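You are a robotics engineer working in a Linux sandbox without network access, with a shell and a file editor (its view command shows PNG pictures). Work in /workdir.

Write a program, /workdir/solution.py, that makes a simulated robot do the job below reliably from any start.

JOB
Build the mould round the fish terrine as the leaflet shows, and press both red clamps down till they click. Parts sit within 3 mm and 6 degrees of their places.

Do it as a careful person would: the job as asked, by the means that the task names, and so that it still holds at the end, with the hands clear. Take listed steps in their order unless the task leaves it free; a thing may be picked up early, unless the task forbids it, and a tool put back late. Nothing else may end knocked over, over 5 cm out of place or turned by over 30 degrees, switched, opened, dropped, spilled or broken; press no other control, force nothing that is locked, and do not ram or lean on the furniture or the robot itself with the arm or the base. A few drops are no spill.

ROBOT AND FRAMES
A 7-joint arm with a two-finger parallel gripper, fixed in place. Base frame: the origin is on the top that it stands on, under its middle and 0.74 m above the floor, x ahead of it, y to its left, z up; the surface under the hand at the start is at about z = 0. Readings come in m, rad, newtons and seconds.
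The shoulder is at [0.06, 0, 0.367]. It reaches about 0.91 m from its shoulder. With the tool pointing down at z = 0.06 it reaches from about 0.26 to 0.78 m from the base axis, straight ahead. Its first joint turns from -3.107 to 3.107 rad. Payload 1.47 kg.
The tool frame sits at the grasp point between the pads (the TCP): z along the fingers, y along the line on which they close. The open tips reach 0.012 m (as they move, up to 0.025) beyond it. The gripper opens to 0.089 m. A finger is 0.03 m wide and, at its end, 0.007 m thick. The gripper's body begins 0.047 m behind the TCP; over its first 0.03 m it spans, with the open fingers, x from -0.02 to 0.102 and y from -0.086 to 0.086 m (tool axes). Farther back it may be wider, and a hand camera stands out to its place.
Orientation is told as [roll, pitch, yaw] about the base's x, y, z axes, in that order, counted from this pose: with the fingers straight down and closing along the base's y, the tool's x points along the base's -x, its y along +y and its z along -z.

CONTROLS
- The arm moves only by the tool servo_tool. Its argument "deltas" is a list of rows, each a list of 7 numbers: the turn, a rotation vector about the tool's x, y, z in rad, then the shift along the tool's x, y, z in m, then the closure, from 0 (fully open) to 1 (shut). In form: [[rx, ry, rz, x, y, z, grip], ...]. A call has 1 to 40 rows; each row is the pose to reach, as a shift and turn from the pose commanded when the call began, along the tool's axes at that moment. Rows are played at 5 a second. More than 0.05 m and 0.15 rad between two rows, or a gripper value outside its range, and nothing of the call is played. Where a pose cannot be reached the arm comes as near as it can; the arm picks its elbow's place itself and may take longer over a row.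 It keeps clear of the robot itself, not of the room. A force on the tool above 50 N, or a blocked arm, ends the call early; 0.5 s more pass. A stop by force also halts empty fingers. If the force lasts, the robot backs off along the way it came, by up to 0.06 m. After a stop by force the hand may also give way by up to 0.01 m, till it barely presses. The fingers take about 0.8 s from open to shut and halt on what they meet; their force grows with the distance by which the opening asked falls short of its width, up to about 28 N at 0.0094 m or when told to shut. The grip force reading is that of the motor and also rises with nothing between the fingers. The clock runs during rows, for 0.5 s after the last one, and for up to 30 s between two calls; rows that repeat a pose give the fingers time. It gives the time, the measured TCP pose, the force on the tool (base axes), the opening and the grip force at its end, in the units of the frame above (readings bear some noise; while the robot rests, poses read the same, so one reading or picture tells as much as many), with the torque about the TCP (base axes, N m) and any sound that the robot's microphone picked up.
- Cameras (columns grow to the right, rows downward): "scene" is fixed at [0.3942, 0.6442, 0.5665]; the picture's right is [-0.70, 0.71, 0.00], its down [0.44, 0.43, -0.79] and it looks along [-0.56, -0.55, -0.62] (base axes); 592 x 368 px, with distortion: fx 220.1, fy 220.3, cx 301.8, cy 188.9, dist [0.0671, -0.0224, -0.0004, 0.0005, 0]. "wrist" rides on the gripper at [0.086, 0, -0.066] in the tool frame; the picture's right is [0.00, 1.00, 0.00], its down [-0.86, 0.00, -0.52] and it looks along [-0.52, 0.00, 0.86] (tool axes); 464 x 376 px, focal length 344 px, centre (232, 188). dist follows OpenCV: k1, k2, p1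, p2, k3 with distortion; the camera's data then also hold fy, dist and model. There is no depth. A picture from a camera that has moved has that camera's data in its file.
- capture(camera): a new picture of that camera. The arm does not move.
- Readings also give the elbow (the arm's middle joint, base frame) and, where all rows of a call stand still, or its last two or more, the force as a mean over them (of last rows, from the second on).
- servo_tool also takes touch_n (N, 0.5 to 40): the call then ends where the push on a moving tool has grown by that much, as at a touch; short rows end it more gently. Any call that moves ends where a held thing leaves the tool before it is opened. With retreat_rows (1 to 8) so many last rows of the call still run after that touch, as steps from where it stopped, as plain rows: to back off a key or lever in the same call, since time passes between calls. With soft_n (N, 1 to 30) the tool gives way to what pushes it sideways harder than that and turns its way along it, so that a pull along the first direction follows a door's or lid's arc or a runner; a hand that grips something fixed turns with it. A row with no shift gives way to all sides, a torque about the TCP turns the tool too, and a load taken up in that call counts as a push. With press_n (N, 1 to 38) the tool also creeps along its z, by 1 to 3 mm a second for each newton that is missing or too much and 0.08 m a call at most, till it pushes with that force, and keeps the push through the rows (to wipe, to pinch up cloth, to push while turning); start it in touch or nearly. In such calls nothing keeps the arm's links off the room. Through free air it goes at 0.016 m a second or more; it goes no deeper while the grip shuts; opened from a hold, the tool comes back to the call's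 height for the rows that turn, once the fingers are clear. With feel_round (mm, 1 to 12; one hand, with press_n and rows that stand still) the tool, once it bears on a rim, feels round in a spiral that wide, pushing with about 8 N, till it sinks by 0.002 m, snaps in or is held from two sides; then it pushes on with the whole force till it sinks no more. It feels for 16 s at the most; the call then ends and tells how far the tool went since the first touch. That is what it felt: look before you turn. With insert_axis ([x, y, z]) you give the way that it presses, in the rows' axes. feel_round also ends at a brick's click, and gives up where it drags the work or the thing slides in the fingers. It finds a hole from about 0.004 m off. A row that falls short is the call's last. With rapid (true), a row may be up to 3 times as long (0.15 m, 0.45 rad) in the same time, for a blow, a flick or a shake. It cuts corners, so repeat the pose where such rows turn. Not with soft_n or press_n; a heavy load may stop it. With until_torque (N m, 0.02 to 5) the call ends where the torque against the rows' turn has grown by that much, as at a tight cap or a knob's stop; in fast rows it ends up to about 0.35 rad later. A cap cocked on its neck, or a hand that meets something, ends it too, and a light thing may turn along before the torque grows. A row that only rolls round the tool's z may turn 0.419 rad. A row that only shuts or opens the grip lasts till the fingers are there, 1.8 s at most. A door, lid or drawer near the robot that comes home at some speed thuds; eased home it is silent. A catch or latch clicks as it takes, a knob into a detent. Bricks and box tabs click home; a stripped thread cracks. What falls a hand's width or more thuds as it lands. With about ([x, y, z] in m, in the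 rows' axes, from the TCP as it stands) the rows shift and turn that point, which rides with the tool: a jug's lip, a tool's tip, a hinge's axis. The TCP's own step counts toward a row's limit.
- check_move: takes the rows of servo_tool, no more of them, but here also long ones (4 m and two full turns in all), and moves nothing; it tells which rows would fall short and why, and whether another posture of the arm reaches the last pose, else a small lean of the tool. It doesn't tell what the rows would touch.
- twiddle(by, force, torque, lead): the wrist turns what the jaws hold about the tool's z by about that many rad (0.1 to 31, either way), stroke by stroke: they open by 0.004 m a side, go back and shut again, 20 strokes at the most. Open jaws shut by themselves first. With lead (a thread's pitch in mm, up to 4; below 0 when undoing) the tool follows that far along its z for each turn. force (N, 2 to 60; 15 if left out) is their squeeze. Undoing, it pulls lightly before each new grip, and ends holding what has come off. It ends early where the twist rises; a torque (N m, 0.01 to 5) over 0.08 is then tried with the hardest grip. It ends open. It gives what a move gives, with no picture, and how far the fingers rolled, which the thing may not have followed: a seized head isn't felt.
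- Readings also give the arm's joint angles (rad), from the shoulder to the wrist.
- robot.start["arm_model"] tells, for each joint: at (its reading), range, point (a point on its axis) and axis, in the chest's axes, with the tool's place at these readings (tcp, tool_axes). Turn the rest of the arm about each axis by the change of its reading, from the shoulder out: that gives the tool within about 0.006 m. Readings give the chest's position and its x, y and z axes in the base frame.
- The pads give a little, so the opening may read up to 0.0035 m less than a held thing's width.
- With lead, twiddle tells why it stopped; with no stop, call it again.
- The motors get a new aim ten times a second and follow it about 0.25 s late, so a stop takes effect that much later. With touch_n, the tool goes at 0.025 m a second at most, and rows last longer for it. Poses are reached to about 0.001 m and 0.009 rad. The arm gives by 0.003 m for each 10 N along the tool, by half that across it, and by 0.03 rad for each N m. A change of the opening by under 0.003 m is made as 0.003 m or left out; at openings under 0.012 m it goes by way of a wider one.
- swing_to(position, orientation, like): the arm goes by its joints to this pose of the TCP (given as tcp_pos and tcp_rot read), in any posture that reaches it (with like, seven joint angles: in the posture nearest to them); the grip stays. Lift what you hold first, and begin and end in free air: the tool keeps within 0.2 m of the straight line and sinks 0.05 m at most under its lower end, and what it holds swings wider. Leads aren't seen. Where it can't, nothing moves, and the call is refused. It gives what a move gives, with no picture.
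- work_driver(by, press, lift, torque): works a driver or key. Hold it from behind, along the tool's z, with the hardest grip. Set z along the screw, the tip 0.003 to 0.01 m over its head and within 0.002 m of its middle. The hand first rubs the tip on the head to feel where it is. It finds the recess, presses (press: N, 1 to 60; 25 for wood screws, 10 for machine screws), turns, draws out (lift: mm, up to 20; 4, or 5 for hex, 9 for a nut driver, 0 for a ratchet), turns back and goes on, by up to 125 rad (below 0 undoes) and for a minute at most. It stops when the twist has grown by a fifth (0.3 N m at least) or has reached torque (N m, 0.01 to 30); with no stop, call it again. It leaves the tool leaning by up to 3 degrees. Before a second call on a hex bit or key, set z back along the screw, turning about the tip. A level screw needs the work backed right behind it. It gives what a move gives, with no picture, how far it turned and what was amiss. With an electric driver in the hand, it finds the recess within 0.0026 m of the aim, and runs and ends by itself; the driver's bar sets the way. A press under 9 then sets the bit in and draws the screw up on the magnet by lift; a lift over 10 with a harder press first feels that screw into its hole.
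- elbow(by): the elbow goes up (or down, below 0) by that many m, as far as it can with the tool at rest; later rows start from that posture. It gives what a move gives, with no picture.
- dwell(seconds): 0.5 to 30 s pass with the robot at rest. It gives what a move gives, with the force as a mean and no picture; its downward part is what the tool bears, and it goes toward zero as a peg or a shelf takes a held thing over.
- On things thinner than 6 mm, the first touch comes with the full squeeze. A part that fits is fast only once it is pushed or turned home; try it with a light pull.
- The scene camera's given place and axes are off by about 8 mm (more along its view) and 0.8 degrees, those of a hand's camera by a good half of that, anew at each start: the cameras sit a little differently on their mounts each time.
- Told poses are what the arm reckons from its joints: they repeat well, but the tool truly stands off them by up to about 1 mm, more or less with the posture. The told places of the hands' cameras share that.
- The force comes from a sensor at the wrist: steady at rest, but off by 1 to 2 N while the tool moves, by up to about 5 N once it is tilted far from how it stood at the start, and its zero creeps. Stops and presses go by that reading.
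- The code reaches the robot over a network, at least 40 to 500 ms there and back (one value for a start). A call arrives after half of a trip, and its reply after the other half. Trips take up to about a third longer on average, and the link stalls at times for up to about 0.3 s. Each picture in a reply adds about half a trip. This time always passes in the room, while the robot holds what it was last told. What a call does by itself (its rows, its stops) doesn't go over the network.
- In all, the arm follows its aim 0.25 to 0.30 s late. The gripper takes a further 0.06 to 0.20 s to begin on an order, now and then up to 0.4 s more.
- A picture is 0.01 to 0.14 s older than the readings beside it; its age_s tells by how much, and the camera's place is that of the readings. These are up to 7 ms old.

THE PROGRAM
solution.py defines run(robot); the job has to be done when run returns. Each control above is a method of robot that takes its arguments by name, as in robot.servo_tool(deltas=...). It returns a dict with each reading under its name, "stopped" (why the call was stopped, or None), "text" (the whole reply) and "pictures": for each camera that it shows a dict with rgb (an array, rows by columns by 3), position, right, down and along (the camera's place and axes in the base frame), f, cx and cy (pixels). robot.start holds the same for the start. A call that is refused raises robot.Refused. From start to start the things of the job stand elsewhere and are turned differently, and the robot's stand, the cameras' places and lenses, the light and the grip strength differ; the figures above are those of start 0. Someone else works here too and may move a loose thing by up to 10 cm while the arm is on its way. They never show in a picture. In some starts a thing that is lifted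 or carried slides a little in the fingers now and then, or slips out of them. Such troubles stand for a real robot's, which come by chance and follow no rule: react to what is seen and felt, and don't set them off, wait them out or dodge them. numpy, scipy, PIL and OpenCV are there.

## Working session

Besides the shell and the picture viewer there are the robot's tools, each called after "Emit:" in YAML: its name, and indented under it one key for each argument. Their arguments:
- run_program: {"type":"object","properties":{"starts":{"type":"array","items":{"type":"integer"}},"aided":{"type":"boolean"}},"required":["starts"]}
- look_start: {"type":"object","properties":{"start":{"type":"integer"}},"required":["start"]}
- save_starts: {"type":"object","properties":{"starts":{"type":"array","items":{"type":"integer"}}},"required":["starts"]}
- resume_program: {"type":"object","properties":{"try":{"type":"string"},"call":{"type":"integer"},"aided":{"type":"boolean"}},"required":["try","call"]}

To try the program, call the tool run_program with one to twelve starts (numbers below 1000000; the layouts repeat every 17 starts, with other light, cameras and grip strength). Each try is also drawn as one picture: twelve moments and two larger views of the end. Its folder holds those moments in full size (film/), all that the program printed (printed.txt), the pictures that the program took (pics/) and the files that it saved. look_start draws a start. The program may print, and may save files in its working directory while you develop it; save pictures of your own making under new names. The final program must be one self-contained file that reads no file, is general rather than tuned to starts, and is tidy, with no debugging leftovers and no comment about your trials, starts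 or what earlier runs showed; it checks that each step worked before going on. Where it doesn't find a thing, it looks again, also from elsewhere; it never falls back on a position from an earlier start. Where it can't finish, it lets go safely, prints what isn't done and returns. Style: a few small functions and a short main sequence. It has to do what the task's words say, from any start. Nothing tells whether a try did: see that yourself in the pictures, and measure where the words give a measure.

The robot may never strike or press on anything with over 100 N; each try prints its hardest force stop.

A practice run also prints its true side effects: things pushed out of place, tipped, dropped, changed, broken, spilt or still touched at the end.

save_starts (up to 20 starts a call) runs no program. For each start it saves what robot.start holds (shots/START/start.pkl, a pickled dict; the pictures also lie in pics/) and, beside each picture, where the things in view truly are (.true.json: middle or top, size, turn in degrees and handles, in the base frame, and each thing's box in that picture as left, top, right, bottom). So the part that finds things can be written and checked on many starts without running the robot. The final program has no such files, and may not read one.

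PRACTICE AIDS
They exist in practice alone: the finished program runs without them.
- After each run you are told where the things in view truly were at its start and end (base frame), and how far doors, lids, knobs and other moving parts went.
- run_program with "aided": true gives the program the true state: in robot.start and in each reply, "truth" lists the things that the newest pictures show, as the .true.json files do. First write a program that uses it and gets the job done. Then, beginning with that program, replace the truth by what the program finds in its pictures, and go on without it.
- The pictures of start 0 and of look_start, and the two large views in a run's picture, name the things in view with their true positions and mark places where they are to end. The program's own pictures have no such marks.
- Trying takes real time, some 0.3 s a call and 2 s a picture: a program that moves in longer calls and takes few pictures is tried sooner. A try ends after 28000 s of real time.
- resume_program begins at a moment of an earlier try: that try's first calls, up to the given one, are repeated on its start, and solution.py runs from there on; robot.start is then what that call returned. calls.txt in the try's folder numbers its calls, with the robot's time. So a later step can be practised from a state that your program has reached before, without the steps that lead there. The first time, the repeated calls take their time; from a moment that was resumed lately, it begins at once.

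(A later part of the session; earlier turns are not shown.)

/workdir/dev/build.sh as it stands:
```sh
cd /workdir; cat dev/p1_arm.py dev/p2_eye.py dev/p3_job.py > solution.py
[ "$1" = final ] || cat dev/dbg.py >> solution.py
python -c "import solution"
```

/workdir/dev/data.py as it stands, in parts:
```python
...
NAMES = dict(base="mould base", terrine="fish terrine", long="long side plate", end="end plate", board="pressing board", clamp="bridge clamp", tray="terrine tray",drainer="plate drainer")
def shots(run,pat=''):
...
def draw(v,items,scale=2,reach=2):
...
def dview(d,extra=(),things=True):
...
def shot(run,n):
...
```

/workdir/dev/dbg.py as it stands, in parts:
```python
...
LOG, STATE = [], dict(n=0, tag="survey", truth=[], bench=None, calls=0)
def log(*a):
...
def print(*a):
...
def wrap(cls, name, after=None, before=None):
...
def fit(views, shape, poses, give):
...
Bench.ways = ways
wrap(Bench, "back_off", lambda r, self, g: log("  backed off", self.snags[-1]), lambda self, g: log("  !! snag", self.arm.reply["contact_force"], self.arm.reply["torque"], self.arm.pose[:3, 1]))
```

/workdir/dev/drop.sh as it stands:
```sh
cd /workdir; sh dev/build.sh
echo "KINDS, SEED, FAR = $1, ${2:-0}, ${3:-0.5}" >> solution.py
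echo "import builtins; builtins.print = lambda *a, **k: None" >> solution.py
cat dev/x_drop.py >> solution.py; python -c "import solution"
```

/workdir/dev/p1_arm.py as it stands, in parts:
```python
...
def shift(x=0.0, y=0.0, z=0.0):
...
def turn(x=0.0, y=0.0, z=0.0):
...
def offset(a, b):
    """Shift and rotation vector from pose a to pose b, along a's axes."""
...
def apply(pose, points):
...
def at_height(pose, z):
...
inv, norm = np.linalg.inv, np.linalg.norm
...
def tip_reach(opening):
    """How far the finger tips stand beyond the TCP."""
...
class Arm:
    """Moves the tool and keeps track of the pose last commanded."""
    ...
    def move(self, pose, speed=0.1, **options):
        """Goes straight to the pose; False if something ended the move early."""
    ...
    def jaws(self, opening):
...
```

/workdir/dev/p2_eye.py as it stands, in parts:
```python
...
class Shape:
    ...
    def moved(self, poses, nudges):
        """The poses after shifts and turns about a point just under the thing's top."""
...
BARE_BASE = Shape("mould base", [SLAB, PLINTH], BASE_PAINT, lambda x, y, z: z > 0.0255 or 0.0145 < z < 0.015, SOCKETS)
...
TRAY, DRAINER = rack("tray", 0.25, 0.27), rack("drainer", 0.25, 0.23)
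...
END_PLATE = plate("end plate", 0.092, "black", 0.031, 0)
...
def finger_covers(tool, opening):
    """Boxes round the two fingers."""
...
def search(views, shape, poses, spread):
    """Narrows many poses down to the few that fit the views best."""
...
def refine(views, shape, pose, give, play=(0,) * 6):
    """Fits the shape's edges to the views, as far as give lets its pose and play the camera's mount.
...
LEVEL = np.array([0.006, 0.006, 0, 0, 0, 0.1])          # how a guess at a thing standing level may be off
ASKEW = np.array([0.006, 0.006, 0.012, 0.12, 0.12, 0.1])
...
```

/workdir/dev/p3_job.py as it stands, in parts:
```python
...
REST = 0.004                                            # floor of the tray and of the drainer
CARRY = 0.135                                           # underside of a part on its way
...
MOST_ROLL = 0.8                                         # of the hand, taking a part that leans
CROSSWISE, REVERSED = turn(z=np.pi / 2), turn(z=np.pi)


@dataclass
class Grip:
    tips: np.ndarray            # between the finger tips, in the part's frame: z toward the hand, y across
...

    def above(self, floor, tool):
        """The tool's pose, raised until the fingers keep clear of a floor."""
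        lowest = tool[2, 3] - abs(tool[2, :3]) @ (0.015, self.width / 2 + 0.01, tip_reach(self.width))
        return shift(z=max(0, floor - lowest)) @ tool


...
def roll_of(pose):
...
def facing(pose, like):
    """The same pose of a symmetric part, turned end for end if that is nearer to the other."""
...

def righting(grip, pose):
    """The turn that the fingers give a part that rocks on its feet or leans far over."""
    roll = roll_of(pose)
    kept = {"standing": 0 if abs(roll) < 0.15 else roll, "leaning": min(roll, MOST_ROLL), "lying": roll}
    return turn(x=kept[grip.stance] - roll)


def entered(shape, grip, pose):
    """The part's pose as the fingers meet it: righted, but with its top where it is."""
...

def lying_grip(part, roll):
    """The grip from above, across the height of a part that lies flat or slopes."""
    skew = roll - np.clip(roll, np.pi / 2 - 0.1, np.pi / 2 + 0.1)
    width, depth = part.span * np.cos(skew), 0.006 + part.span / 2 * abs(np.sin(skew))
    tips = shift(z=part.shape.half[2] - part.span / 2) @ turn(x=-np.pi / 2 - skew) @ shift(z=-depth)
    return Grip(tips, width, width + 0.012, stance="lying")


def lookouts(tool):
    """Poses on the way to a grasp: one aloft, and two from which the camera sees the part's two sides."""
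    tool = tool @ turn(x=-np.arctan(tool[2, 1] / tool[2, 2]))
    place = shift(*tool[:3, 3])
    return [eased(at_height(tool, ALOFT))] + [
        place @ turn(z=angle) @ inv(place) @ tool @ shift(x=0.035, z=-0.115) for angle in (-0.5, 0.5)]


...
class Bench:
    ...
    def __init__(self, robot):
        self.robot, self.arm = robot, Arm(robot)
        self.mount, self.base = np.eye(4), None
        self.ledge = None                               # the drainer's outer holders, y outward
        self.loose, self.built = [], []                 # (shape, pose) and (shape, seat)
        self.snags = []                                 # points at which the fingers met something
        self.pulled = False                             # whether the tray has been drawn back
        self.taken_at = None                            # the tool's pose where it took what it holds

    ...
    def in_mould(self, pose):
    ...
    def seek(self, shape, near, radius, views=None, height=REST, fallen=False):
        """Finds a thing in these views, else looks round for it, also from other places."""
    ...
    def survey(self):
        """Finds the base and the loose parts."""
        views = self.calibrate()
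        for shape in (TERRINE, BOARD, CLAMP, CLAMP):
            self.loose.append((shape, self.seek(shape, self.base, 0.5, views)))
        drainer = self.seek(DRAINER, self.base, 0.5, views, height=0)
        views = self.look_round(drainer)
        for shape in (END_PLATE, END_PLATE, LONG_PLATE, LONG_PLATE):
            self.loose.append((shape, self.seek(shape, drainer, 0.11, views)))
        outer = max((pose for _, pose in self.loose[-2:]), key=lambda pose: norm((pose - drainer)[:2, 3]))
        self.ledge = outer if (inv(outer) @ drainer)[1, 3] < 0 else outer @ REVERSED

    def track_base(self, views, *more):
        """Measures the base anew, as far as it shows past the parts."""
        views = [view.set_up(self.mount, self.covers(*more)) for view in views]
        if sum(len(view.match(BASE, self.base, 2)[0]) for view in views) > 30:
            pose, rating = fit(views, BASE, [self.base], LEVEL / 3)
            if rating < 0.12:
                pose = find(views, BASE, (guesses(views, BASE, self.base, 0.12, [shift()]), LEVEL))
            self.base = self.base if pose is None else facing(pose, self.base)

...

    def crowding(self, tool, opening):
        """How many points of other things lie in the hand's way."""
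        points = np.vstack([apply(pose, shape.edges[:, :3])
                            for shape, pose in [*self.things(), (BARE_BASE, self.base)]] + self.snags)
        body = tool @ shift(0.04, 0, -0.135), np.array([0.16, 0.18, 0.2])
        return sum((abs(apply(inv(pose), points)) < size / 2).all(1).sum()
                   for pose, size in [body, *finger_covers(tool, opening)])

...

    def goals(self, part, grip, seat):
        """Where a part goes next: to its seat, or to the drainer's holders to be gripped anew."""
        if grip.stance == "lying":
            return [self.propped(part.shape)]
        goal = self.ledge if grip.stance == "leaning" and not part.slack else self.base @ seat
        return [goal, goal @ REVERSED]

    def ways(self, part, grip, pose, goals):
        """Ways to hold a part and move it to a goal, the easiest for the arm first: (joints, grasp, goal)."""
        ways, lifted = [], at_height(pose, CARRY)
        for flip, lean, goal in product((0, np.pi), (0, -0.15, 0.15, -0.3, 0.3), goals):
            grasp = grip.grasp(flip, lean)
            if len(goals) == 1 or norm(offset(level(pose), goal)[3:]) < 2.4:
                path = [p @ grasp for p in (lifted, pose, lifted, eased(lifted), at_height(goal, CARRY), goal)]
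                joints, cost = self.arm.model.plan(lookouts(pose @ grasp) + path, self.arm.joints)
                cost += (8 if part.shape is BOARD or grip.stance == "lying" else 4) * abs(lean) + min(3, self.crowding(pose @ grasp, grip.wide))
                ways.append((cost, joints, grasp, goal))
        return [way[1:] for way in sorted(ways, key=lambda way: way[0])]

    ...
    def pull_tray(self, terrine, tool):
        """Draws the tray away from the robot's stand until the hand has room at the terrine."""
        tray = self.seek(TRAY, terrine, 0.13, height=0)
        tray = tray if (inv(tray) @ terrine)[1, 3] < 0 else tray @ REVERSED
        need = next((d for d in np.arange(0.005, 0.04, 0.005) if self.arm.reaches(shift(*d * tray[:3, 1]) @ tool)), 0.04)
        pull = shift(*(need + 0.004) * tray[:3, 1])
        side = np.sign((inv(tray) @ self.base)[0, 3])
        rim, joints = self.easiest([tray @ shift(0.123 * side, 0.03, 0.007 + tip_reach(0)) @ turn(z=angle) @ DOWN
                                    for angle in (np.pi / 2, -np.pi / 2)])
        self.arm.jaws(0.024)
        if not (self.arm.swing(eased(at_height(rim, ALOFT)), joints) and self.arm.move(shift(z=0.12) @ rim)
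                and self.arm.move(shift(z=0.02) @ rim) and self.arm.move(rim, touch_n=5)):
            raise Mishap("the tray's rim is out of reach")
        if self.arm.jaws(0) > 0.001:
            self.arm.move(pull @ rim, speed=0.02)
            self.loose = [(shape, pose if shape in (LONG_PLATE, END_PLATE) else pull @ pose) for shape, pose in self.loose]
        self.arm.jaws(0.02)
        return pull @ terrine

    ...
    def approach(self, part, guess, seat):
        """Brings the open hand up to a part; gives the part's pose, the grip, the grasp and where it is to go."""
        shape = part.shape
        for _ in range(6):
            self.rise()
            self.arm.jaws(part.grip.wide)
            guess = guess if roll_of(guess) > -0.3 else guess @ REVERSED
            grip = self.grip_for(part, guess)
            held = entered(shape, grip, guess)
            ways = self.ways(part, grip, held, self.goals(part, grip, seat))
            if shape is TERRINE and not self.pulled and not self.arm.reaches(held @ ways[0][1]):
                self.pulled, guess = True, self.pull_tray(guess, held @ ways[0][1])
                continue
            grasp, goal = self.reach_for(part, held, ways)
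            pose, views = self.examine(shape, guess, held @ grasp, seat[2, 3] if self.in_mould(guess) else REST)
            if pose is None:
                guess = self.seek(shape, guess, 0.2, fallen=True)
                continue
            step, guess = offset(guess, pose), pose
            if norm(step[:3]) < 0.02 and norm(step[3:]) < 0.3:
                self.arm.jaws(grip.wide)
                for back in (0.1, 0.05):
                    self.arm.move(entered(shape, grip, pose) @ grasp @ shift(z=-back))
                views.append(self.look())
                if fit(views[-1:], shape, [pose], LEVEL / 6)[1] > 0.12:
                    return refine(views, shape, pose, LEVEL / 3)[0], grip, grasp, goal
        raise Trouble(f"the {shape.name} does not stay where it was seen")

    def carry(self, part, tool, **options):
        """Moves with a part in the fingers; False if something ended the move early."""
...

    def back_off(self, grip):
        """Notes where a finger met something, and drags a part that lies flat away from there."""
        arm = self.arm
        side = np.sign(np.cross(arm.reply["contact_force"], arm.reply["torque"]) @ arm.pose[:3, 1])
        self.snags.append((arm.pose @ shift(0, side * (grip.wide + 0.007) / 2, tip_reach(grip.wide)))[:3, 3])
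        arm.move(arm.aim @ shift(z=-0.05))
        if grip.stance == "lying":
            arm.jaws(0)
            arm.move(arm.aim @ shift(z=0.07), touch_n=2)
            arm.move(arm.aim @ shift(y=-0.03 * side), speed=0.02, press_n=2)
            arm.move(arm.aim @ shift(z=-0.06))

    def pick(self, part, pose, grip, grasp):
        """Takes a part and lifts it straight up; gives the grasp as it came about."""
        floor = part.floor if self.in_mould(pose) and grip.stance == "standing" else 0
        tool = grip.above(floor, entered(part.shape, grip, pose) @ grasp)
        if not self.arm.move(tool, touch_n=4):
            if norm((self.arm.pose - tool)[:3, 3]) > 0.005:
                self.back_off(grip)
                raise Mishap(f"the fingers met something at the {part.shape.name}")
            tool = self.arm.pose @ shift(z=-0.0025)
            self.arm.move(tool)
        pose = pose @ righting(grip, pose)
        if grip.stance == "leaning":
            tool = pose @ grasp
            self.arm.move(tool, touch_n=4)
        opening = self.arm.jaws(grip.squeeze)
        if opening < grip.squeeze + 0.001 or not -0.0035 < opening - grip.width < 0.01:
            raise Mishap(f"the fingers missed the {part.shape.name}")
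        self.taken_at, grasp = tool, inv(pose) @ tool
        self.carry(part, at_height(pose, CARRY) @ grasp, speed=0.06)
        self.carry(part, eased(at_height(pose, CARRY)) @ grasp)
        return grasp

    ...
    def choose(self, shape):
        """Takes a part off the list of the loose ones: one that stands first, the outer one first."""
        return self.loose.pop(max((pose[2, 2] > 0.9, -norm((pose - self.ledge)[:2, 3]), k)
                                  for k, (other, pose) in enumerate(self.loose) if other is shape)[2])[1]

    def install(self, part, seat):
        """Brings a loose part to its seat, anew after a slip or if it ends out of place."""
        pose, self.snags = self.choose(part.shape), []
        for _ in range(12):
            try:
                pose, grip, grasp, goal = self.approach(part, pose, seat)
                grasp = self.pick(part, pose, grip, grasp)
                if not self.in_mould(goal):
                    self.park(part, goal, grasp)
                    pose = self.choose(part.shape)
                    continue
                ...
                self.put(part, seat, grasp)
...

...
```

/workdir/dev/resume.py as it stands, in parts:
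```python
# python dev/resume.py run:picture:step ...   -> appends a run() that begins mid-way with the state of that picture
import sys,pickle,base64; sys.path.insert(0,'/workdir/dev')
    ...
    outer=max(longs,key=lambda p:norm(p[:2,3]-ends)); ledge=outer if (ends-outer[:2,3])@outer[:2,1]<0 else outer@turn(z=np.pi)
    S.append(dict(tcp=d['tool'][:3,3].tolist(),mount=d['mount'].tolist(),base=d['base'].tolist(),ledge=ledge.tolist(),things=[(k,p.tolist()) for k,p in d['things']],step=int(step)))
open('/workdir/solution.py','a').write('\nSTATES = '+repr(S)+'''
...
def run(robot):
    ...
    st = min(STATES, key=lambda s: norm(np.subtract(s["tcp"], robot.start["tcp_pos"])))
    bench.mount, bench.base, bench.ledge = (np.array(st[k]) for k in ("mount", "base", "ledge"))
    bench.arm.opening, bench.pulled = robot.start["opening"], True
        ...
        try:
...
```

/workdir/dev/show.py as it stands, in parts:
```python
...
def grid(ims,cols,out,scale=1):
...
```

```bash
cd /workdir; python - <<'E'
p='dev/p3_job.py'; s=open(p).read()
def rep(a,b):
    global s
    assert s.count(a)==1,(s.count(a),a)
    s=s.replace(a,b)
def cut(a,b,new):
    global s
    i=s.index(a); j=s.index(b,i); s=s[:i]+new+s[j:]
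cut('def lying_grip','def lookouts','')
rep('''CROSSWISE, REVERSED = turn(z=np.pi / 2), turn(z=np.pi)
''','''CROSSWISE, REVERSED = turn(z=np.pi / 2), turn(z=np.pi)
LEDGE = shift(0, 0.072, REST)                           # the outer holders, in the drainer's frame
HOLDERS = np.array([(side * x, row + y, 0.02) for side, x, row, y
                    in product((-1, 1), (0.036, 0.05, 0.064), (-0.072, 0, 0.072), (-0.007, 0.007))])
''')
rep('''        self.mount, self.base = np.eye(4), None
        self.ledge = None                               # the drainer's outer holders, y outward
''','''        self.mount = np.eye(4)
        self.base = self.tray = self.drainer = None
''')
rep('''        drainer = self.seek(DRAINER, self.base, 0.5, views, height=0)
''','''        self.tray = self.seek(TRAY, self.loose[1][1], 0.06, views, height=0)
        drainer = self.seek(DRAINER, self.base, 0.5, views, height=0)
''')
cut('        outer = max((pose for _, pose in self.loose[-2:])','    def track_base','''        side = sum((inv(drainer) @ pose)[1, 3] for _, pose in self.loose[-2:])
        self.drainer = drainer if side > 0 else drainer @ REVERSED

    def track_racks(self):
        """Measures the tray and the drainer anew."""
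        self.tray = self.seek(TRAY, self.tray, 0.12, height=0)
        self.drainer = facing(self.seek(DRAINER, self.drainer, 0.12, height=0), self.drainer)

''')
cut('    def crowding','    def goals','''    def crowding(self, boxes):
        """How many points of other things lie in these boxes."""
        things = [*self.things(), (BARE_BASE, self.base), (TRAY, self.tray), (DRAINER, self.drainer)]
        points = np.vstack([apply(pose, shape.edges[:, :3]) for shape, pose in things]
                           + [apply(self.drainer, HOLDERS)] + self.snags)
        return sum((abs(apply(inv(pose), points)) < size / 2 + 0.001).all(1).sum() for pose, size in boxes)

    def propped(self, shape):
        """Where a part lies with its top raised on the drainer's holders, for a finger to get under it."""
        return self.drainer @ LEDGE @ shift(0, -0.002, 0.017 + shape.half[1]) @ turn(x=1.33) @ inv(shape.head)

    def grip_for(self, part, pose):
        """The grip that suits the way a part stands, leans or lies, where the fingers have most room."""
        roll, top = abs(roll_of(pose)), part.shape.half[2]
        if roll < 0.3 or not part.span:
            return part.grip
        leaning = Grip(shift(z=top - 0.016), part.grip.width, part.grip.width + 0.016, stance="leaning")
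        if norm((pose - self.propped(part.shape))[:3, 3]) < 0.02:
            return leaning
        lying = Grip(shift(0, -0.005, top - part.span / 2) @ turn(x=-np.pi / 2), part.span, part.span + 0.01, stance="lying")
        grips = [replace(grip, tips=shift(x=along * part.shape.half[0]) @ grip.tips) for along in (0, 0.3, -0.3, 0.6, -0.6)
                 for grip in [leaning] * int(roll < 1.1) + [lying] * int(roll > 0.7)]
        return min(grips, key=lambda grip: self.crowding(grip.room(entered(part.shape, grip, pose) @ grip.grasp())))

''')
rep('''        goal = self.ledge if grip.stance''','''        goal = self.drainer @ LEDGE if grip.stance''')
rep('''self.crowding(pose @ grasp, grip.wide))''','''self.crowding(grip.room(pose @ grasp)))''')
rep('''    def above(self, floor, tool):''','''    def room(self, tool):
        """Boxes round the hand and round the fingers, open and shut."""
        return [(tool @ shift(0.04, 0, -0.135), np.array([0.16, 0.18, 0.2])),
                *finger_covers(tool, self.wide), *finger_covers(tool, self.width)]

    def above(self, floor, tool):''')
cut('    def back_off','    def pick','''    def drag(self, part, pose, tool):
        """Slides a part that lies flat toward more room, with the closed finger tips on it."""
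        space = np.array([2 * part.shape.half[0] + 0.01, 0.08, part.shape.half[2] + 0.05])
        steps = [shift(0.03 * np.cos(a), 0.03 * np.sin(a)) for a in np.arange(8) * np.pi / 4]
        step = min(steps, key=lambda step: self.crowding([(step @ pose @ part.shape.middle, space)]))
        self.arm.jaws(0)
        self.arm.move(tool @ shift(z=-0.035))
        self.arm.move(tool, touch_n=2)
        self.arm.move(step @ self.arm.aim, speed=0.02, press_n=2)
        return step @ pose

''')
rep('''                self.back_off(grip)
''','''                self.snags += [box[:3, 3] for box, _ in finger_covers(self.arm.pose, grip.wide)[:2]]
                self.arm.move(tool @ shift(z=-0.06))
''')
rep('''self.arm.pose @ shift(z=-0.0025)''','''self.arm.pose @ shift(z=-0.001)''')
rep('''grip.stance == "standing" else 0
''','''grip.stance == "standing" else -0.001
''')
rep('''            grip = self.grip_for(part, guess)
            held =''','''            if roll_of(guess) > 0.3 and not tracked:
                self.track_racks()
                tracked = True
            grip = self.grip_for(part, guess)
            held =''')
rep('''        shape = part.shape
        for _ in range(6):''','''        shape, tracked = part.shape, False
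        for _ in range(6):''')
rep('''        pose, self.snags = self.choose(part.shape), []
''','''        pose, self.snags, drags = self.choose(part.shape), [], 3
''')
rep('''                grasp = self.pick(part, pose, grip, grasp)
''','''                if grip.stance == "lying" and drags and self.crowding(grip.room(pose @ grasp)):
                    pose, drags = self.drag(part, pose, pose @ shift(x=-grip.tips[0, 3]) @ grasp), drags - 1
                    continue
                grasp = self.pick(part, pose, grip, grasp)
''')
rep('''-norm((pose - self.ledge)[:2, 3]), k)''','''-norm((pose - self.drainer @ LEDGE)[:2, 3]), k)''')
rep('''        tray = self.seek(TRAY, terrine, 0.13, height=0)
''','''        tray = self.seek(TRAY, self.tray, 0.12, height=0)
''')
open(p,'w').write(s)
p='dev/dbg.py'; s=open(p).read()
i=s.index('wrap(Bench, "back_off"')
s=s[:i]+'''wrap(Bench, "drag", lambda r, self, part, pose, tool: log("!! DRAGGED", (r - pose)[:2, 3]))
_note = Arm.note
def note(self, reply):
    if STATE["bench"] and "above 50" in str(reply.get("stopped")): log("!! FORCE", reply["stopped"][:80])
    return _note(self, reply)
Arm.note = note
'''
open(p,'w').write(s)
p='dev/resume.py'; s=open(p).read()
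s=s.replace("ledge=ledge.tolist()","drainer=(ledge@shift(0,-0.072,-0.004)).tolist(),tray=[p for k,p in d0['things'] if k=='pressing board'][0].tolist()")
s=s.replace('''bench.mount, bench.base, bench.ledge = (np.array(st[k]) for k in ("mount", "base", "ledge"))''','''bench.mount, bench.base, bench.drainer, bench.tray = (np.array(st[k]) for k in ("mount", "base", "drainer", "tray"))''')
open(p,'w').write(s)
E
sh dev/build.sh; OMP_NUM_THREADS=1 python dev/resume.py 025_start43:59:3 025_start44:57:3; python -c "import solution"
```

```text
(no output)
```

Emit:
resume_program:
  try: "025_start44"
  call: 194
  aided: true

```text
start 44: the program ran to its end; ended at 1253 s after 436 calls; force stops 0; side effects: none; picture: runs/029_start44/film.png
truly, at the start (base frame, m): mould base middle [0.447, 0.158, 0.016], turned -43.0 degrees; long side plate middle [0.696, 0.254, 0.037], turned -130.0 degrees; end plate middle [0.678, 0.345, 0.037], turned -130.0 degrees; long side plate middle [0.751, 0.207, 0.037], turned -130.0 degrees; end plate middle [0.603, 0.256, 0.037], turned -130.0 degrees; fish terrine middle [0.259, -0.057, 0.029], turned -133.0 degrees; pressing board middle [0.314, -0.109, 0.022], turned -133.0 degrees; bridge clamp middle [0.359, -0.151, 0.051], turned -43.0 degrees; bridge clamp middle [0.397, -0.187, 0.051], turned -43.0 degrees; terrine mould leaflet middle [0.687, -0.109, 0.133], turned -135.0 degrees; terrine tray middle [0.323, -0.117, 0.009], turned -133.0 degrees
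truly, at the end (base frame, m): mould base middle [0.447, 0.158, 0.016], turned -43.0 degrees; long side plate middle [0.469, 0.181, 0.049], turned -43.0 degrees; end plate middle [0.386, 0.216, 0.049], turned -133.0 degrees; long side plate middle [0.426, 0.136, 0.049], turned -44.0 degrees; end plate middle [0.814, 0.168, 0.015], turned -131.0 degrees; fish terrine middle [0.448, 0.158, 0.051], turned -43.0 degrees; pressing board middle [0.314, -0.109, 0.022], turned -133.0 degrees; bridge clamp middle [0.359, -0.151, 0.051], turned -43.0 degrees; bridge clamp middle [0.397, -0.187, 0.051], turned -43.0 degrees; plate drainer middle [0.725, 0.241, 0.01], turned -130.0 degrees; terrine mould leaflet middle [0.687, -0.109, 0.133], turned -135.0 degrees
```

```bash
cd /workdir; grep -v -E "    fit|  base" runs/029_start44/log.txt | cut -c1-170 | sed -n '/SEATED/,$p' | head -50
```

```text
[13|498s] SEATED end plate [-0.0005 -0.0003  0.      0.      0.      0.0019] err [ 0.6 -0.8  0. ] -0.2 tilt 0.0/0
[19|522s] seek tray err [-1.1 -0.7 -0. ] -0.1 tilt 0.0/0
[25|544s] seek drainer err [ 0.7 -1.8 -0. ] -0.2 tilt 0.0/0
[25|544s]   ways [   3.2    3.6 1008.9] 2.8
[28|569s] approach end plate err [-0.8  0.5 -0.3] -0.2 tilt 106.0/107 lying [ 0.    -0.005  0.033] tool z [ 0.39  0.05 -0.92] [ 0.9  0.6 -0.3  2.2 -0.4 -0.   0.1]
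[28|572s]   move True {'touch_n': 4} [-0.0002  0.0001 -0.0005] 0.0759  None
[28|574s]   shut 0.066 [0.2, -0.4, 2.7]
[28|578s] picked 0.066 [0.2, -0.3, -0.3]
[28|586s]   move False {'touch_n': 3} [0.0012 0.0005 0.0064] 0.066 row 3: the force on the tool changed by None
[28|589s] PROPPED end plate
[34|613s] seek tray err [-1.  -0.8 -0. ] -0.1 tilt 0.0/0
[40|635s] seek drainer err [ 0.7 -2.1  0. ] -0.0 tilt 0.0/0
[40|635s]   ways [2.1 2.4 9.5] 2.7
[43|662s] approach end plate err [-0.  -1.4 -0.5] 0.2 tilt 81.4/79 leaning [0.   0.   0.05] tool z [ 0.84 -0.51 -0.15] [ 0.6  1.  -0.3  1.5 -1.2  0.5  0.6]
[43|666s]   move False {'touch_n': 4} [-0.0017  0.001   0.0033] 0.0201 row 4: the force on the tool changed by None
[43|669s]   move True {'touch_n': 4} [0.0004 0.0002 0.0001] 0.0201  None
[43|671s]   shut 0.0 [0.5, -0.1, 0.0]
[43|671s] PRINT the fingers missed the end plate; trying again
[49|695s] seek tray err [-1.  -0.8  0. ] -0.1 tilt 0.0/0
[55|717s] seek drainer err [ 0.6 -1.7  0. ] 0.3 tilt 0.0/0
[55|717s]   ways [2.4 2.4 9.2] 2.8
[58|744s] approach end plate err [-0.8 -2.2 -0.5] 0.3 tilt 83.7/81 leaning [0.   0.   0.05] tool z [ 0.83 -0.54 -0.11] [ 0.8  1.1 -0.5  1.5 -0.9  0.4  0.5]
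[58|748s]   move False {'touch_n': 4} [-0.0018  0.0018  0.0081] 0.0201 row 4: the force on the tool changed by None
[58|749s] PRINT the fingers met something at the end plate; trying again
[64|772s] seek end plate err [ 1.9 -0.2 -0.3] 1.2 tilt 89.9/90
[70|802s] seek tray err [-1. -1.  0.] -0.1 tilt 0.0/0
[76|823s] seek drainer err [ 0.8 -1.9  0. ] -0.3 tilt 0.0/0
[76|823s]   ways [ 3.5  7.9 10.3] 1.6
[79|847s] approach end plate err [-1.  -0.2 -0.4] 0.6 tilt 91.2/90 leaning [0.   0.   0.05] tool z [ 0.92 -0.39  0.02] [ 0.9  1.1 -0.7  1.6 -1.1  0.1  0.8]
[79|851s]   move False {'touch_n': 4} [-0.0016  0.0017  0.0064] 0.0201 row 4: the force on the tool changed by None
[79|852s] PRINT the fingers met something at the end plate; trying again
[85|875s] seek end plate err [ 2.   0.3 -0.6] 0.9 tilt 90.4/90
[91|903s] seek tray err [-1.  -0.9 -0. ] -0.1 tilt 0.0/0
[97|925s] seek drainer err [ 0.8 -2.1  0. ] 0.6 tilt 0.0/0
[97|925s]   ways [   7.7    9.8 1004.7] 1.9
[100|953s] approach end plate err [-1.3  0.3 -0.6] 0.4 tilt 90.6/90 leaning [0.   0.   0.05] tool z [ 0.92 -0.4   0.01] [ 1.   1.3 -0.8  1.6  0.4 -0.   2.7]
[100|956s]   move False {'touch_n': 4} [-0.0076  0.0037  0.0088] 0.0201 row 3: the force on the tool changed by None
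[100|958s] PRINT the fingers met something at the end plate; trying again
[106|980s] seek end plate err [ 1.2 -0.2 -0.6] 0.1 tilt 90.3/90
[112|1010s] seek tray err [-1.  -0.7 -0. ] -0.1 tilt 0.0/0
[118|1032s] seek drainer err [ 0.3 -2.2 -0. ] -0.2 tilt 0.0/0
[118|1032s]   ways [   7.9    9.9 1009.1] 2.7
[121|1062s] approach end plate err [-1.   0.1 -1.1] -0.4 tilt 90.6/90 leaning [0.   0.   0.05] tool z [ 0.91 -0.41  0.01] [ 1.   1.3 -0.8  1.6  0.4 -0.   2.7]
[121|1065s]   move False {'touch_n': 4} [-0.01    0.0028  0.0091] 0.0201 row 3: the force on the tool changed by None
[121|1066s] PRINT the fingers met something at the end plate; trying again
[127|1088s] seek end plate err [1.4 0.3 0.1] 0.1 tilt 90.5/90
[133|1119s] seek tray err [-0.8 -0.8  0. ] -0.2 tilt 0.0/0
[139|1142s] seek drainer err [ 0.6 -2.  -0. ] -0.0 tilt 0.0/0
[139|1142s]   ways [1004.6 1014.9 1017.2] 1.4
[142|1166s] approach end plate err [-0.2 -1.1 -0.1] -0.3 tilt 91.2/90 leaning [0.   0.   0.05] tool z [ 0.91 -0.41  0.02] [ 0.9  1.3 -0.7  1.3 -0.3  0.4  0.4]
```

```bash
cd /workdir; cat > /tmp/t.py <<'E'
import sys; sys.path.insert(0,'/workdir/dev')
from data import *
ims=[]
for run,ns in (('029_start44',(41,42,43)),('029_start44',(56,57,58)),('027_start44',(39,40,41)),('026_start43',(22,23,24)),('028_start44',(32,33,34))):
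    ds=[shot(run,n) for n in ns]; vs=[dview(d) for d in ds]
    t=min([t for t in ds[0]['truth'] if t['name']=='end plate'],key=lambda t:t['centre'][2]); 
    p=max((fit(vs[:2],END_PLATE,search(vs[:2],END_PLATE,np.array([shift(*t['centre'])@turn(z=np.radians(t['yaw'])+a)@turn(x=np.radians(t['tilt']))@shift(z=-0.033)]),ASKEW/2),ASKEW/2) for a in (0,np.pi)),key=lambda r:r[1])[0]
    q=refine(vs,END_PLATE,p,ASKEW/2)[0]
    f=lambda p:((1e3*p[:3,:3].T@((p@END_PLATE.middle)[:3,3]-t['centre'])).round(1),np.degrees(np.arccos(p[2,2])).round(1),(p@END_PLATE.head)[2,3].round(4))
    print(run,t['centre'],t['tilt'],f(p),f(q))
    if len(ims)<3: ims+=[draw(v,[(END_PLATE,q)],2) for v in vs]
grid([i[100:650,200:800] for i in ims],3,'/workdir/v/a.png',0.8)
E
OMP_NUM_THREADS=1 python /tmp/t.py
```

```text
029_start44 [0.772, 0.191, 0.018] 79 (array([ 0. , -1.2, -0.5]), np.float64(81.4), np.float64(0.0207)) (array([-0.3, -0.5, -0.6]), np.float64(79.3), np.float64(0.0223))
029_start44 [0.785, 0.18, 0.015] 81 (array([-0.7, -1.8, -0.5]), np.float64(83.6), np.float64(0.016)) (array([-0.7, -2.4, -0.6]), np.float64(84.1), np.float64(0.0152))
027_start44 [0.77, 0.193, 0.02] 79 (array([-0.6, -0.2, -0.5]), np.float64(79.8), np.float64(0.0244)) (array([-0.9, -0.3, -0.5]), np.float64(79.2), np.float64(0.0245))
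026_start43 [0.413, 0.663, 0.019] 79 (array([ 0.6, -1.5, -0.5]), np.float64(80.8), np.float64(0.0216)) (array([ 0.3, -0.4, -0.6]), np.float64(78.6), np.float64(0.0237))
028_start44 [0.768, 0.193, 0.011] 74 (array([ 0.4, -2.3, -0.6]), np.float64(77.1), np.float64(0.0145)) (array([ 0.5, -2.8, -0.7]), np.float64(77.7), np.float64(0.0136))
```

View /workdir/v/a.png

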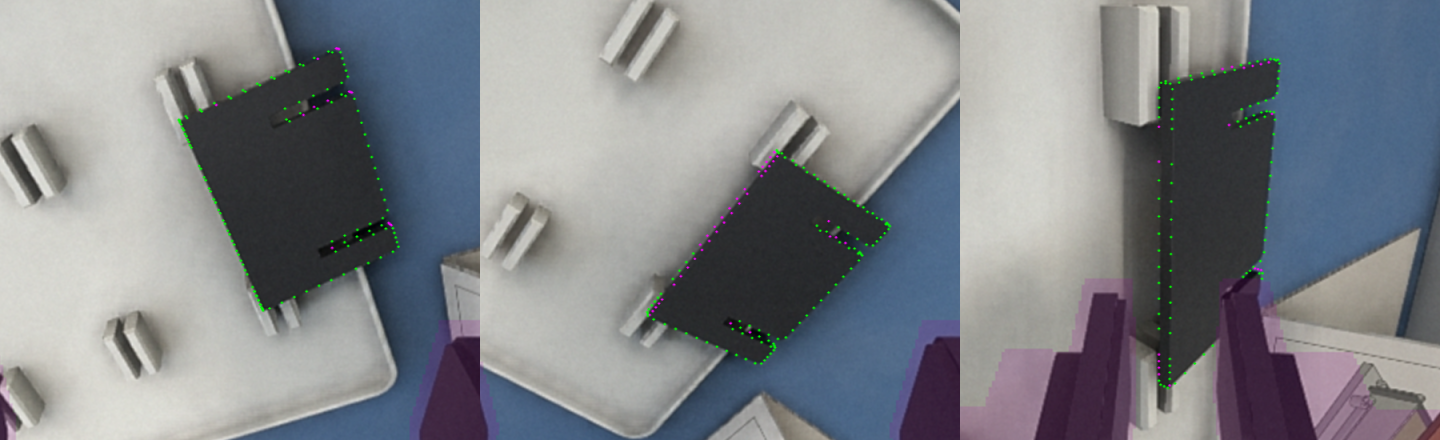

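```bash
cd /workdir; python - <<'E'
p='dev/p3_job.py'; s=open(p).read()
def rep(a,b):
    global s
    assert s.count(a)==1,(s.count(a),a)
    s=s.replace(a,b)
def cut(a,b,new):
    global s
    i=s.index(a); j=s.index(b,i); s=s[:i]+new+s[j:]
cut('def righting','def lookouts','''def squared(shape, grip, pose):
    """The pose to which the closing fingers bring a part that rocks on its feet or leans far over."""
    roll = roll_of(pose)
    if grip.stance == "leaning":
        return shape.moved(pose, turn(x=min(0, MOST_ROLL - roll)))
    return pose @ turn(x=-roll) if abs(roll) < 0.15 else pose


''')
rep('''        pose = pose @ righting(grip, pose)
        if grip.stance == "leaning":
            tool = pose @ grasp
            self.arm.move(tool, touch_n=4)
''','')
s=s.replace('entered(','squared(')
rep('''        lowest = tool[2, 3] - abs(tool[2, :3]) @ (0.015, self.width / 2 + 0.01, tip_reach(self.width))
        return shift(z=max(0, floor - lowest)) @ tool''','''        reach = max(abs(tool[2, :3]) @ (0.015, gap / 2 + 0.007, tip_reach(gap)) for gap in (self.wide, self.width))
        return at_height(tool, max(tool[2, 3], floor + reach))''')
rep('''        floor = part.floor if self.in_mould(pose) and grip.stance == "standing" else -0.001
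        tool = grip.above(floor, squared(part.shape, grip, pose) @ grasp)
''','''        pose = squared(part.shape, grip, pose)
        floor = {"standing": part.floor * self.in_mould(pose), "leaning": 0.008, "lying": 0}[grip.stance]
        tool = grip.above(floor, pose @ grasp)
''')
rep('''        self.taken_at, grasp = tool, inv(pose) @ tool
''','''        self.taken_at, grasp = tool, grasp @ shift(*offset(pose @ grasp, tool)[:3] * (1, 0, 1))
''')
rep('shift(0, -0.002, 0.017 + shape.half[1]) @ turn(x=1.33)','shift(0, -0.009, 0.019 + shape.half[1]) @ turn(x=1.36)')
rep('''                    return refine(views, shape, pose, LEVEL / 3)[0], grip, grasp, goal''','''                    give = LEVEL if grip.stance == "standing" else ASKEW
                    return refine(views, shape, pose, give / 3)[0], grip, grasp, goal''')
rep('''        if norm((pose - self.propped(part.shape))[:3, 3]) < 0.02:
''','''        if norm((pose - self.propped(part.shape))[:3, 3]) < 0.02 and (pose @ part.shape.head)[2, 3] > 0.019:
''')
open(p,'w').write(s)
E
sh dev/build.sh; OMP_NUM_THREADS=1 python dev/resume.py 025_start43:59:3 025_start44:57:3; python -c "import solution"
```

```text
(no output)
```

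Emit:
resume_program:
  try: "025_start44"
  call: 194
  aided: true

```text
start 44: the program ran to its end; ended at 780 s after 187 calls; force stops 0; side effects: none; picture: runs/030_start44/film.png
truly, at the start (base frame, m): mould base middle [0.447, 0.158, 0.016], turned -43.0 degrees; long side plate middle [0.696, 0.254, 0.037], turned -130.0 degrees; end plate middle [0.678, 0.345, 0.037], turned -130.0 degrees; long side plate middle [0.751, 0.207, 0.037], turned -130.0 degrees; end plate middle [0.603, 0.256, 0.037], turned -130.0 degrees; fish terrine middle [0.259, -0.057, 0.029], turned -133.0 degrees; pressing board middle [0.314, -0.109, 0.022], turned -133.0 degrees; bridge clamp middle [0.359, -0.151, 0.051], turned -43.0 degrees; bridge clamp middle [0.397, -0.187, 0.051], turned -43.0 degrees; terrine mould leaflet middle [0.687, -0.109, 0.133], turned -135.0 degrees; terrine tray middle [0.323, -0.117, 0.009], turned -133.0 degrees
truly, at the end (base frame, m): mould base middle [0.447, 0.158, 0.016], turned -43.0 degrees; long side plate middle [0.469, 0.181, 0.049], turned -43.0 degrees; end plate middle [0.387, 0.216, 0.049], turned -133.0 degrees; long side plate middle [0.426, 0.136, 0.049], turned -44.0 degrees; end plate middle [0.509, 0.1, 0.049], turned -133.0 degrees; fish terrine middle [0.448, 0.158, 0.051], turned -43.0 degrees; pressing board middle [0.314, -0.109, 0.022], turned -133.0 degrees; bridge clamp middle [0.359, -0.151, 0.051], turned -43.0 degrees; bridge clamp middle [0.397, -0.187, 0.051], turned -43.0 degrees; terrine mould leaflet middle [0.687, -0.109, 0.133], turned -135.0 degrees; plate drainer middle [0.683, 0.264, 0.01], turned -130.0 degrees; terrine tray middle [0.323, -0.117, 0.009],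 turned -133.0 degrees
```

```bash
cd /workdir; grep -v -E "    fit|  base|seek (tray|drainer)" runs/030_start44/log.txt | cut -c1-170 | sed -n '/SEATED/,$p' | head -40
```

```text
[16|533s] SEATED end plate [ 0.0001 -0.0002  0.      0.      0.      0.0011] err [0.2 0.  0. ] -0.3 tilt 0.0/0
[28|578s]   ways [   1.8    2.2 1008.5] 2.7
[31|602s] approach end plate err [-0.6  0.2  0. ] -0.1 tilt 106.8/107 lying [ 0.    -0.005  0.033] tool z [ 0.4   0.04 -0.92] [ 1.   0.7 -0.4  2.2  0.1 -0.1 -0.3]
[31|606s]   move True {'touch_n': 4} [ 0.0003 -0.0001 -0.0004] 0.0756  None
[31|608s]   shut 0.066 [-0.1, 0.6, 3.2]
[31|611s] picked 0.066 [0.4, 0.0, -0.1]
[31|619s]   move False {'touch_n': 3} [ 0.0007 -0.0001  0.0042] 0.066 row 3: the force on the tool changed by None
[31|622s] PROPPED end plate
[43|668s]   ways [2.1 2.4 9.8] 2.5
[46|695s] approach end plate err [-0.6 -0.8 -0.1] -0.2 tilt 79.2/79 leaning [0.   0.   0.05] tool z [ 0.84 -0.51 -0.19] [ 0.6  1.  -0.2  1.5 -1.2  0.5  0.7]
[46|699s]   move True {'touch_n': 4} [-0.0005 -0.0005  0.0002] 0.0201  None
[46|701s]   shut 0.0092 [1.1, -1.6, 6.8]
[46|706s] picked 0.004 [0.2, -0.4, -0.2]
[46|714s]   move False {'touch_n': 3} [ 0.0003 -0.0001  0.005 ] 0.004 row 3: the force on the tool changed by None
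[46|717s] PROPPED end plate
[46|723s]   ways [1.4 1.5 1.6] 2.5
[49|744s] approach end plate err [-0.9  0.4  0. ] 0.2 tilt 0.0/0 standing [0.    0.    0.042] tool z [ 0.1   0.11 -0.99] [ 0.2  1.   0.1  1.1  0.1  0.9 -0.7]
[49|747s]   move True {'touch_n': 4} [ 0.     -0.0001  0.0001] 0.0297  None
[49|749s]   shut 0.004 [0.9, 0.1, 0.2]
[49|754s] picked 0.004 [0.6, 0.1, -0.2]
[50|757s]   in hand [ 0.  0.  0.  0.  0. -0.] err [-0.5  0.5 -0.3] -0.3 tilt 0.3/0
[51|759s]   in hand [ 0.  0.  0.  0.  0. -0.] err [ 0.1  0.6 -1.1] -0.3 tilt 0.3/0
[51|764s]   move True {'touch_n': 5} [-0.0001  0.     -0.0007] 0.004  None
[51|768s] put
[53|776s] SEATED end plate [-0.0001  0.0002 -0.      0.      0.      0.0028] err [-0.7  0.3 -0. ] -0.1 tilt 0.0/0
```

```bash
cd /workdir; cat > dev/where.py <<'E'
import sys; sys.path.insert(0,'/workdir/dev')
from data import *
last={}
for d in shots(sys.argv[1]):
    for t in d['truth']:
        if 'size' in t and t['name'] in [NAMES[k] for k in sys.argv[2:]]:
            c=np.array(t['centre'])
            if t['name'] not in last or norm(last[t['name']]-c)>0.0015: print(d['name'],t['name'],c,t['yaw']); last[t['name']]=c
E
OMP_NUM_THREADS=1 python dev/where.py 030_start44 drainer;OMP_NUM_THREADS=1 python dev/where.py 026_start43 drainer; OMP_NUM_THREADS=1 python dev/where.py 029_start44 drainer; head -22 runs/030_start44/log.txt | grep -v "   fit" | cut -c1-150
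```

```text
01_survey plate drainer [0.695 0.254 0.01 ] -130.0
47_end_find plate drainer [0.683 0.264 0.01 ] -130.0
01_survey plate drainer [0.321 0.667 0.01 ] -92.0
17_end_find plate drainer [0.321 0.669 0.01 ] -93.0
25_end_put plate drainer [0.306 0.669 0.01 ] -93.0
01_survey plate drainer [0.695 0.254 0.01 ] -130.0
50_end_find plate drainer [0.697 0.253 0.01 ] -130.0
59_end_find plate drainer [0.705 0.248 0.01 ] -129.0
80_end_find plate drainer [0.716 0.244 0.01 ] -130.0
101_end_find plate drainer [0.721 0.242 0.01 ] -130.0
122_end_find plate drainer [0.725 0.241 0.01 ] -130.0
[6|427s] seek end plate err [ 1.2 -0.2  0.1] 0.1 tilt 106.9/107
[6|442s]   ways [1.4 1.6 3.2] 2.3
[9|465s] approach end plate err [-0.   0.1  0. ] 0.0 tilt 0.0/0 standing [0.    0.    0.042] tool z [ 0.1   0.11 -0.99] [ 0.5  0.9  0.   1.3  0.1  0.8
[9|468s]   move True {'touch_n': 4} [ 0.0001  0.0003 -0.0004] 0.0304  None
[9|470s]   shut 0.004 [0.9, -0.6, 0.6]
[9|472s]   move False {'speed': 0.06} [-0.0004 -0.0003 -0.0653] 0.0 row 6: the held thing left the tool; th None
[9|472s] PRINT the end plate slipped out; trying again
[9|479s]   ways [1.4 1.6 3.2] 2.1
[12|499s] approach end plate err [ 0.3 -0.4  0.3] 0.0 tilt 3.9/4 standing [0.    0.    0.042] tool z [ 0.04  0.15 -0.99] [ 0.5  0.9  0.   1.3  0.1  0.
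[12|502s]   move True {'touch_n': 4} [ 0.0003 -0.0001  0.0002] 0.03  None
[12|505s]   shut 0.004 [0.4, -0.5, 0.7]
[12|510s] picked 0.004 [0.7, -0.5, -0.2]
```

```bash
cd /workdir; python - <<'E'
p='dev/p3_job.py'; s=open(p).read()
def rep(a,b):
    global s
    assert s.count(a)==1,(s.count(a),a)
    s=s.replace(a,b)
rep('''    def pick(self, part, pose, grip, grasp):
        """Takes a part and lifts it straight up; gives the grasp as it came about."""
        pose = squared(part.shape, grip, pose)
''','''    def pick(self, part, found, grip, grasp):
        """Takes a part and lifts it straight up; gives the grasp as it came about."""
        pose = squared(part.shape, grip, found)
''')
rep('''        self.carry(part, at_height(pose, CARRY) @ grasp, speed=0.06)
''','''        if grip.stance == "leaning":                    # it rises about its lower edge
            pose = found @ turn(x=roll_of(pose) - roll_of(found))
            self.carry(part, pose @ grasp, speed=0.04)
        self.carry(part, at_height(pose, CARRY) @ grasp, speed=0.06)
''')
open(p,'w').write(s)
E
sh dev/drop.sh '{"long plate": 0.5, "end plate": 1, "clamp": 0.6}' 1 0.3
```

```text
(no output)
```

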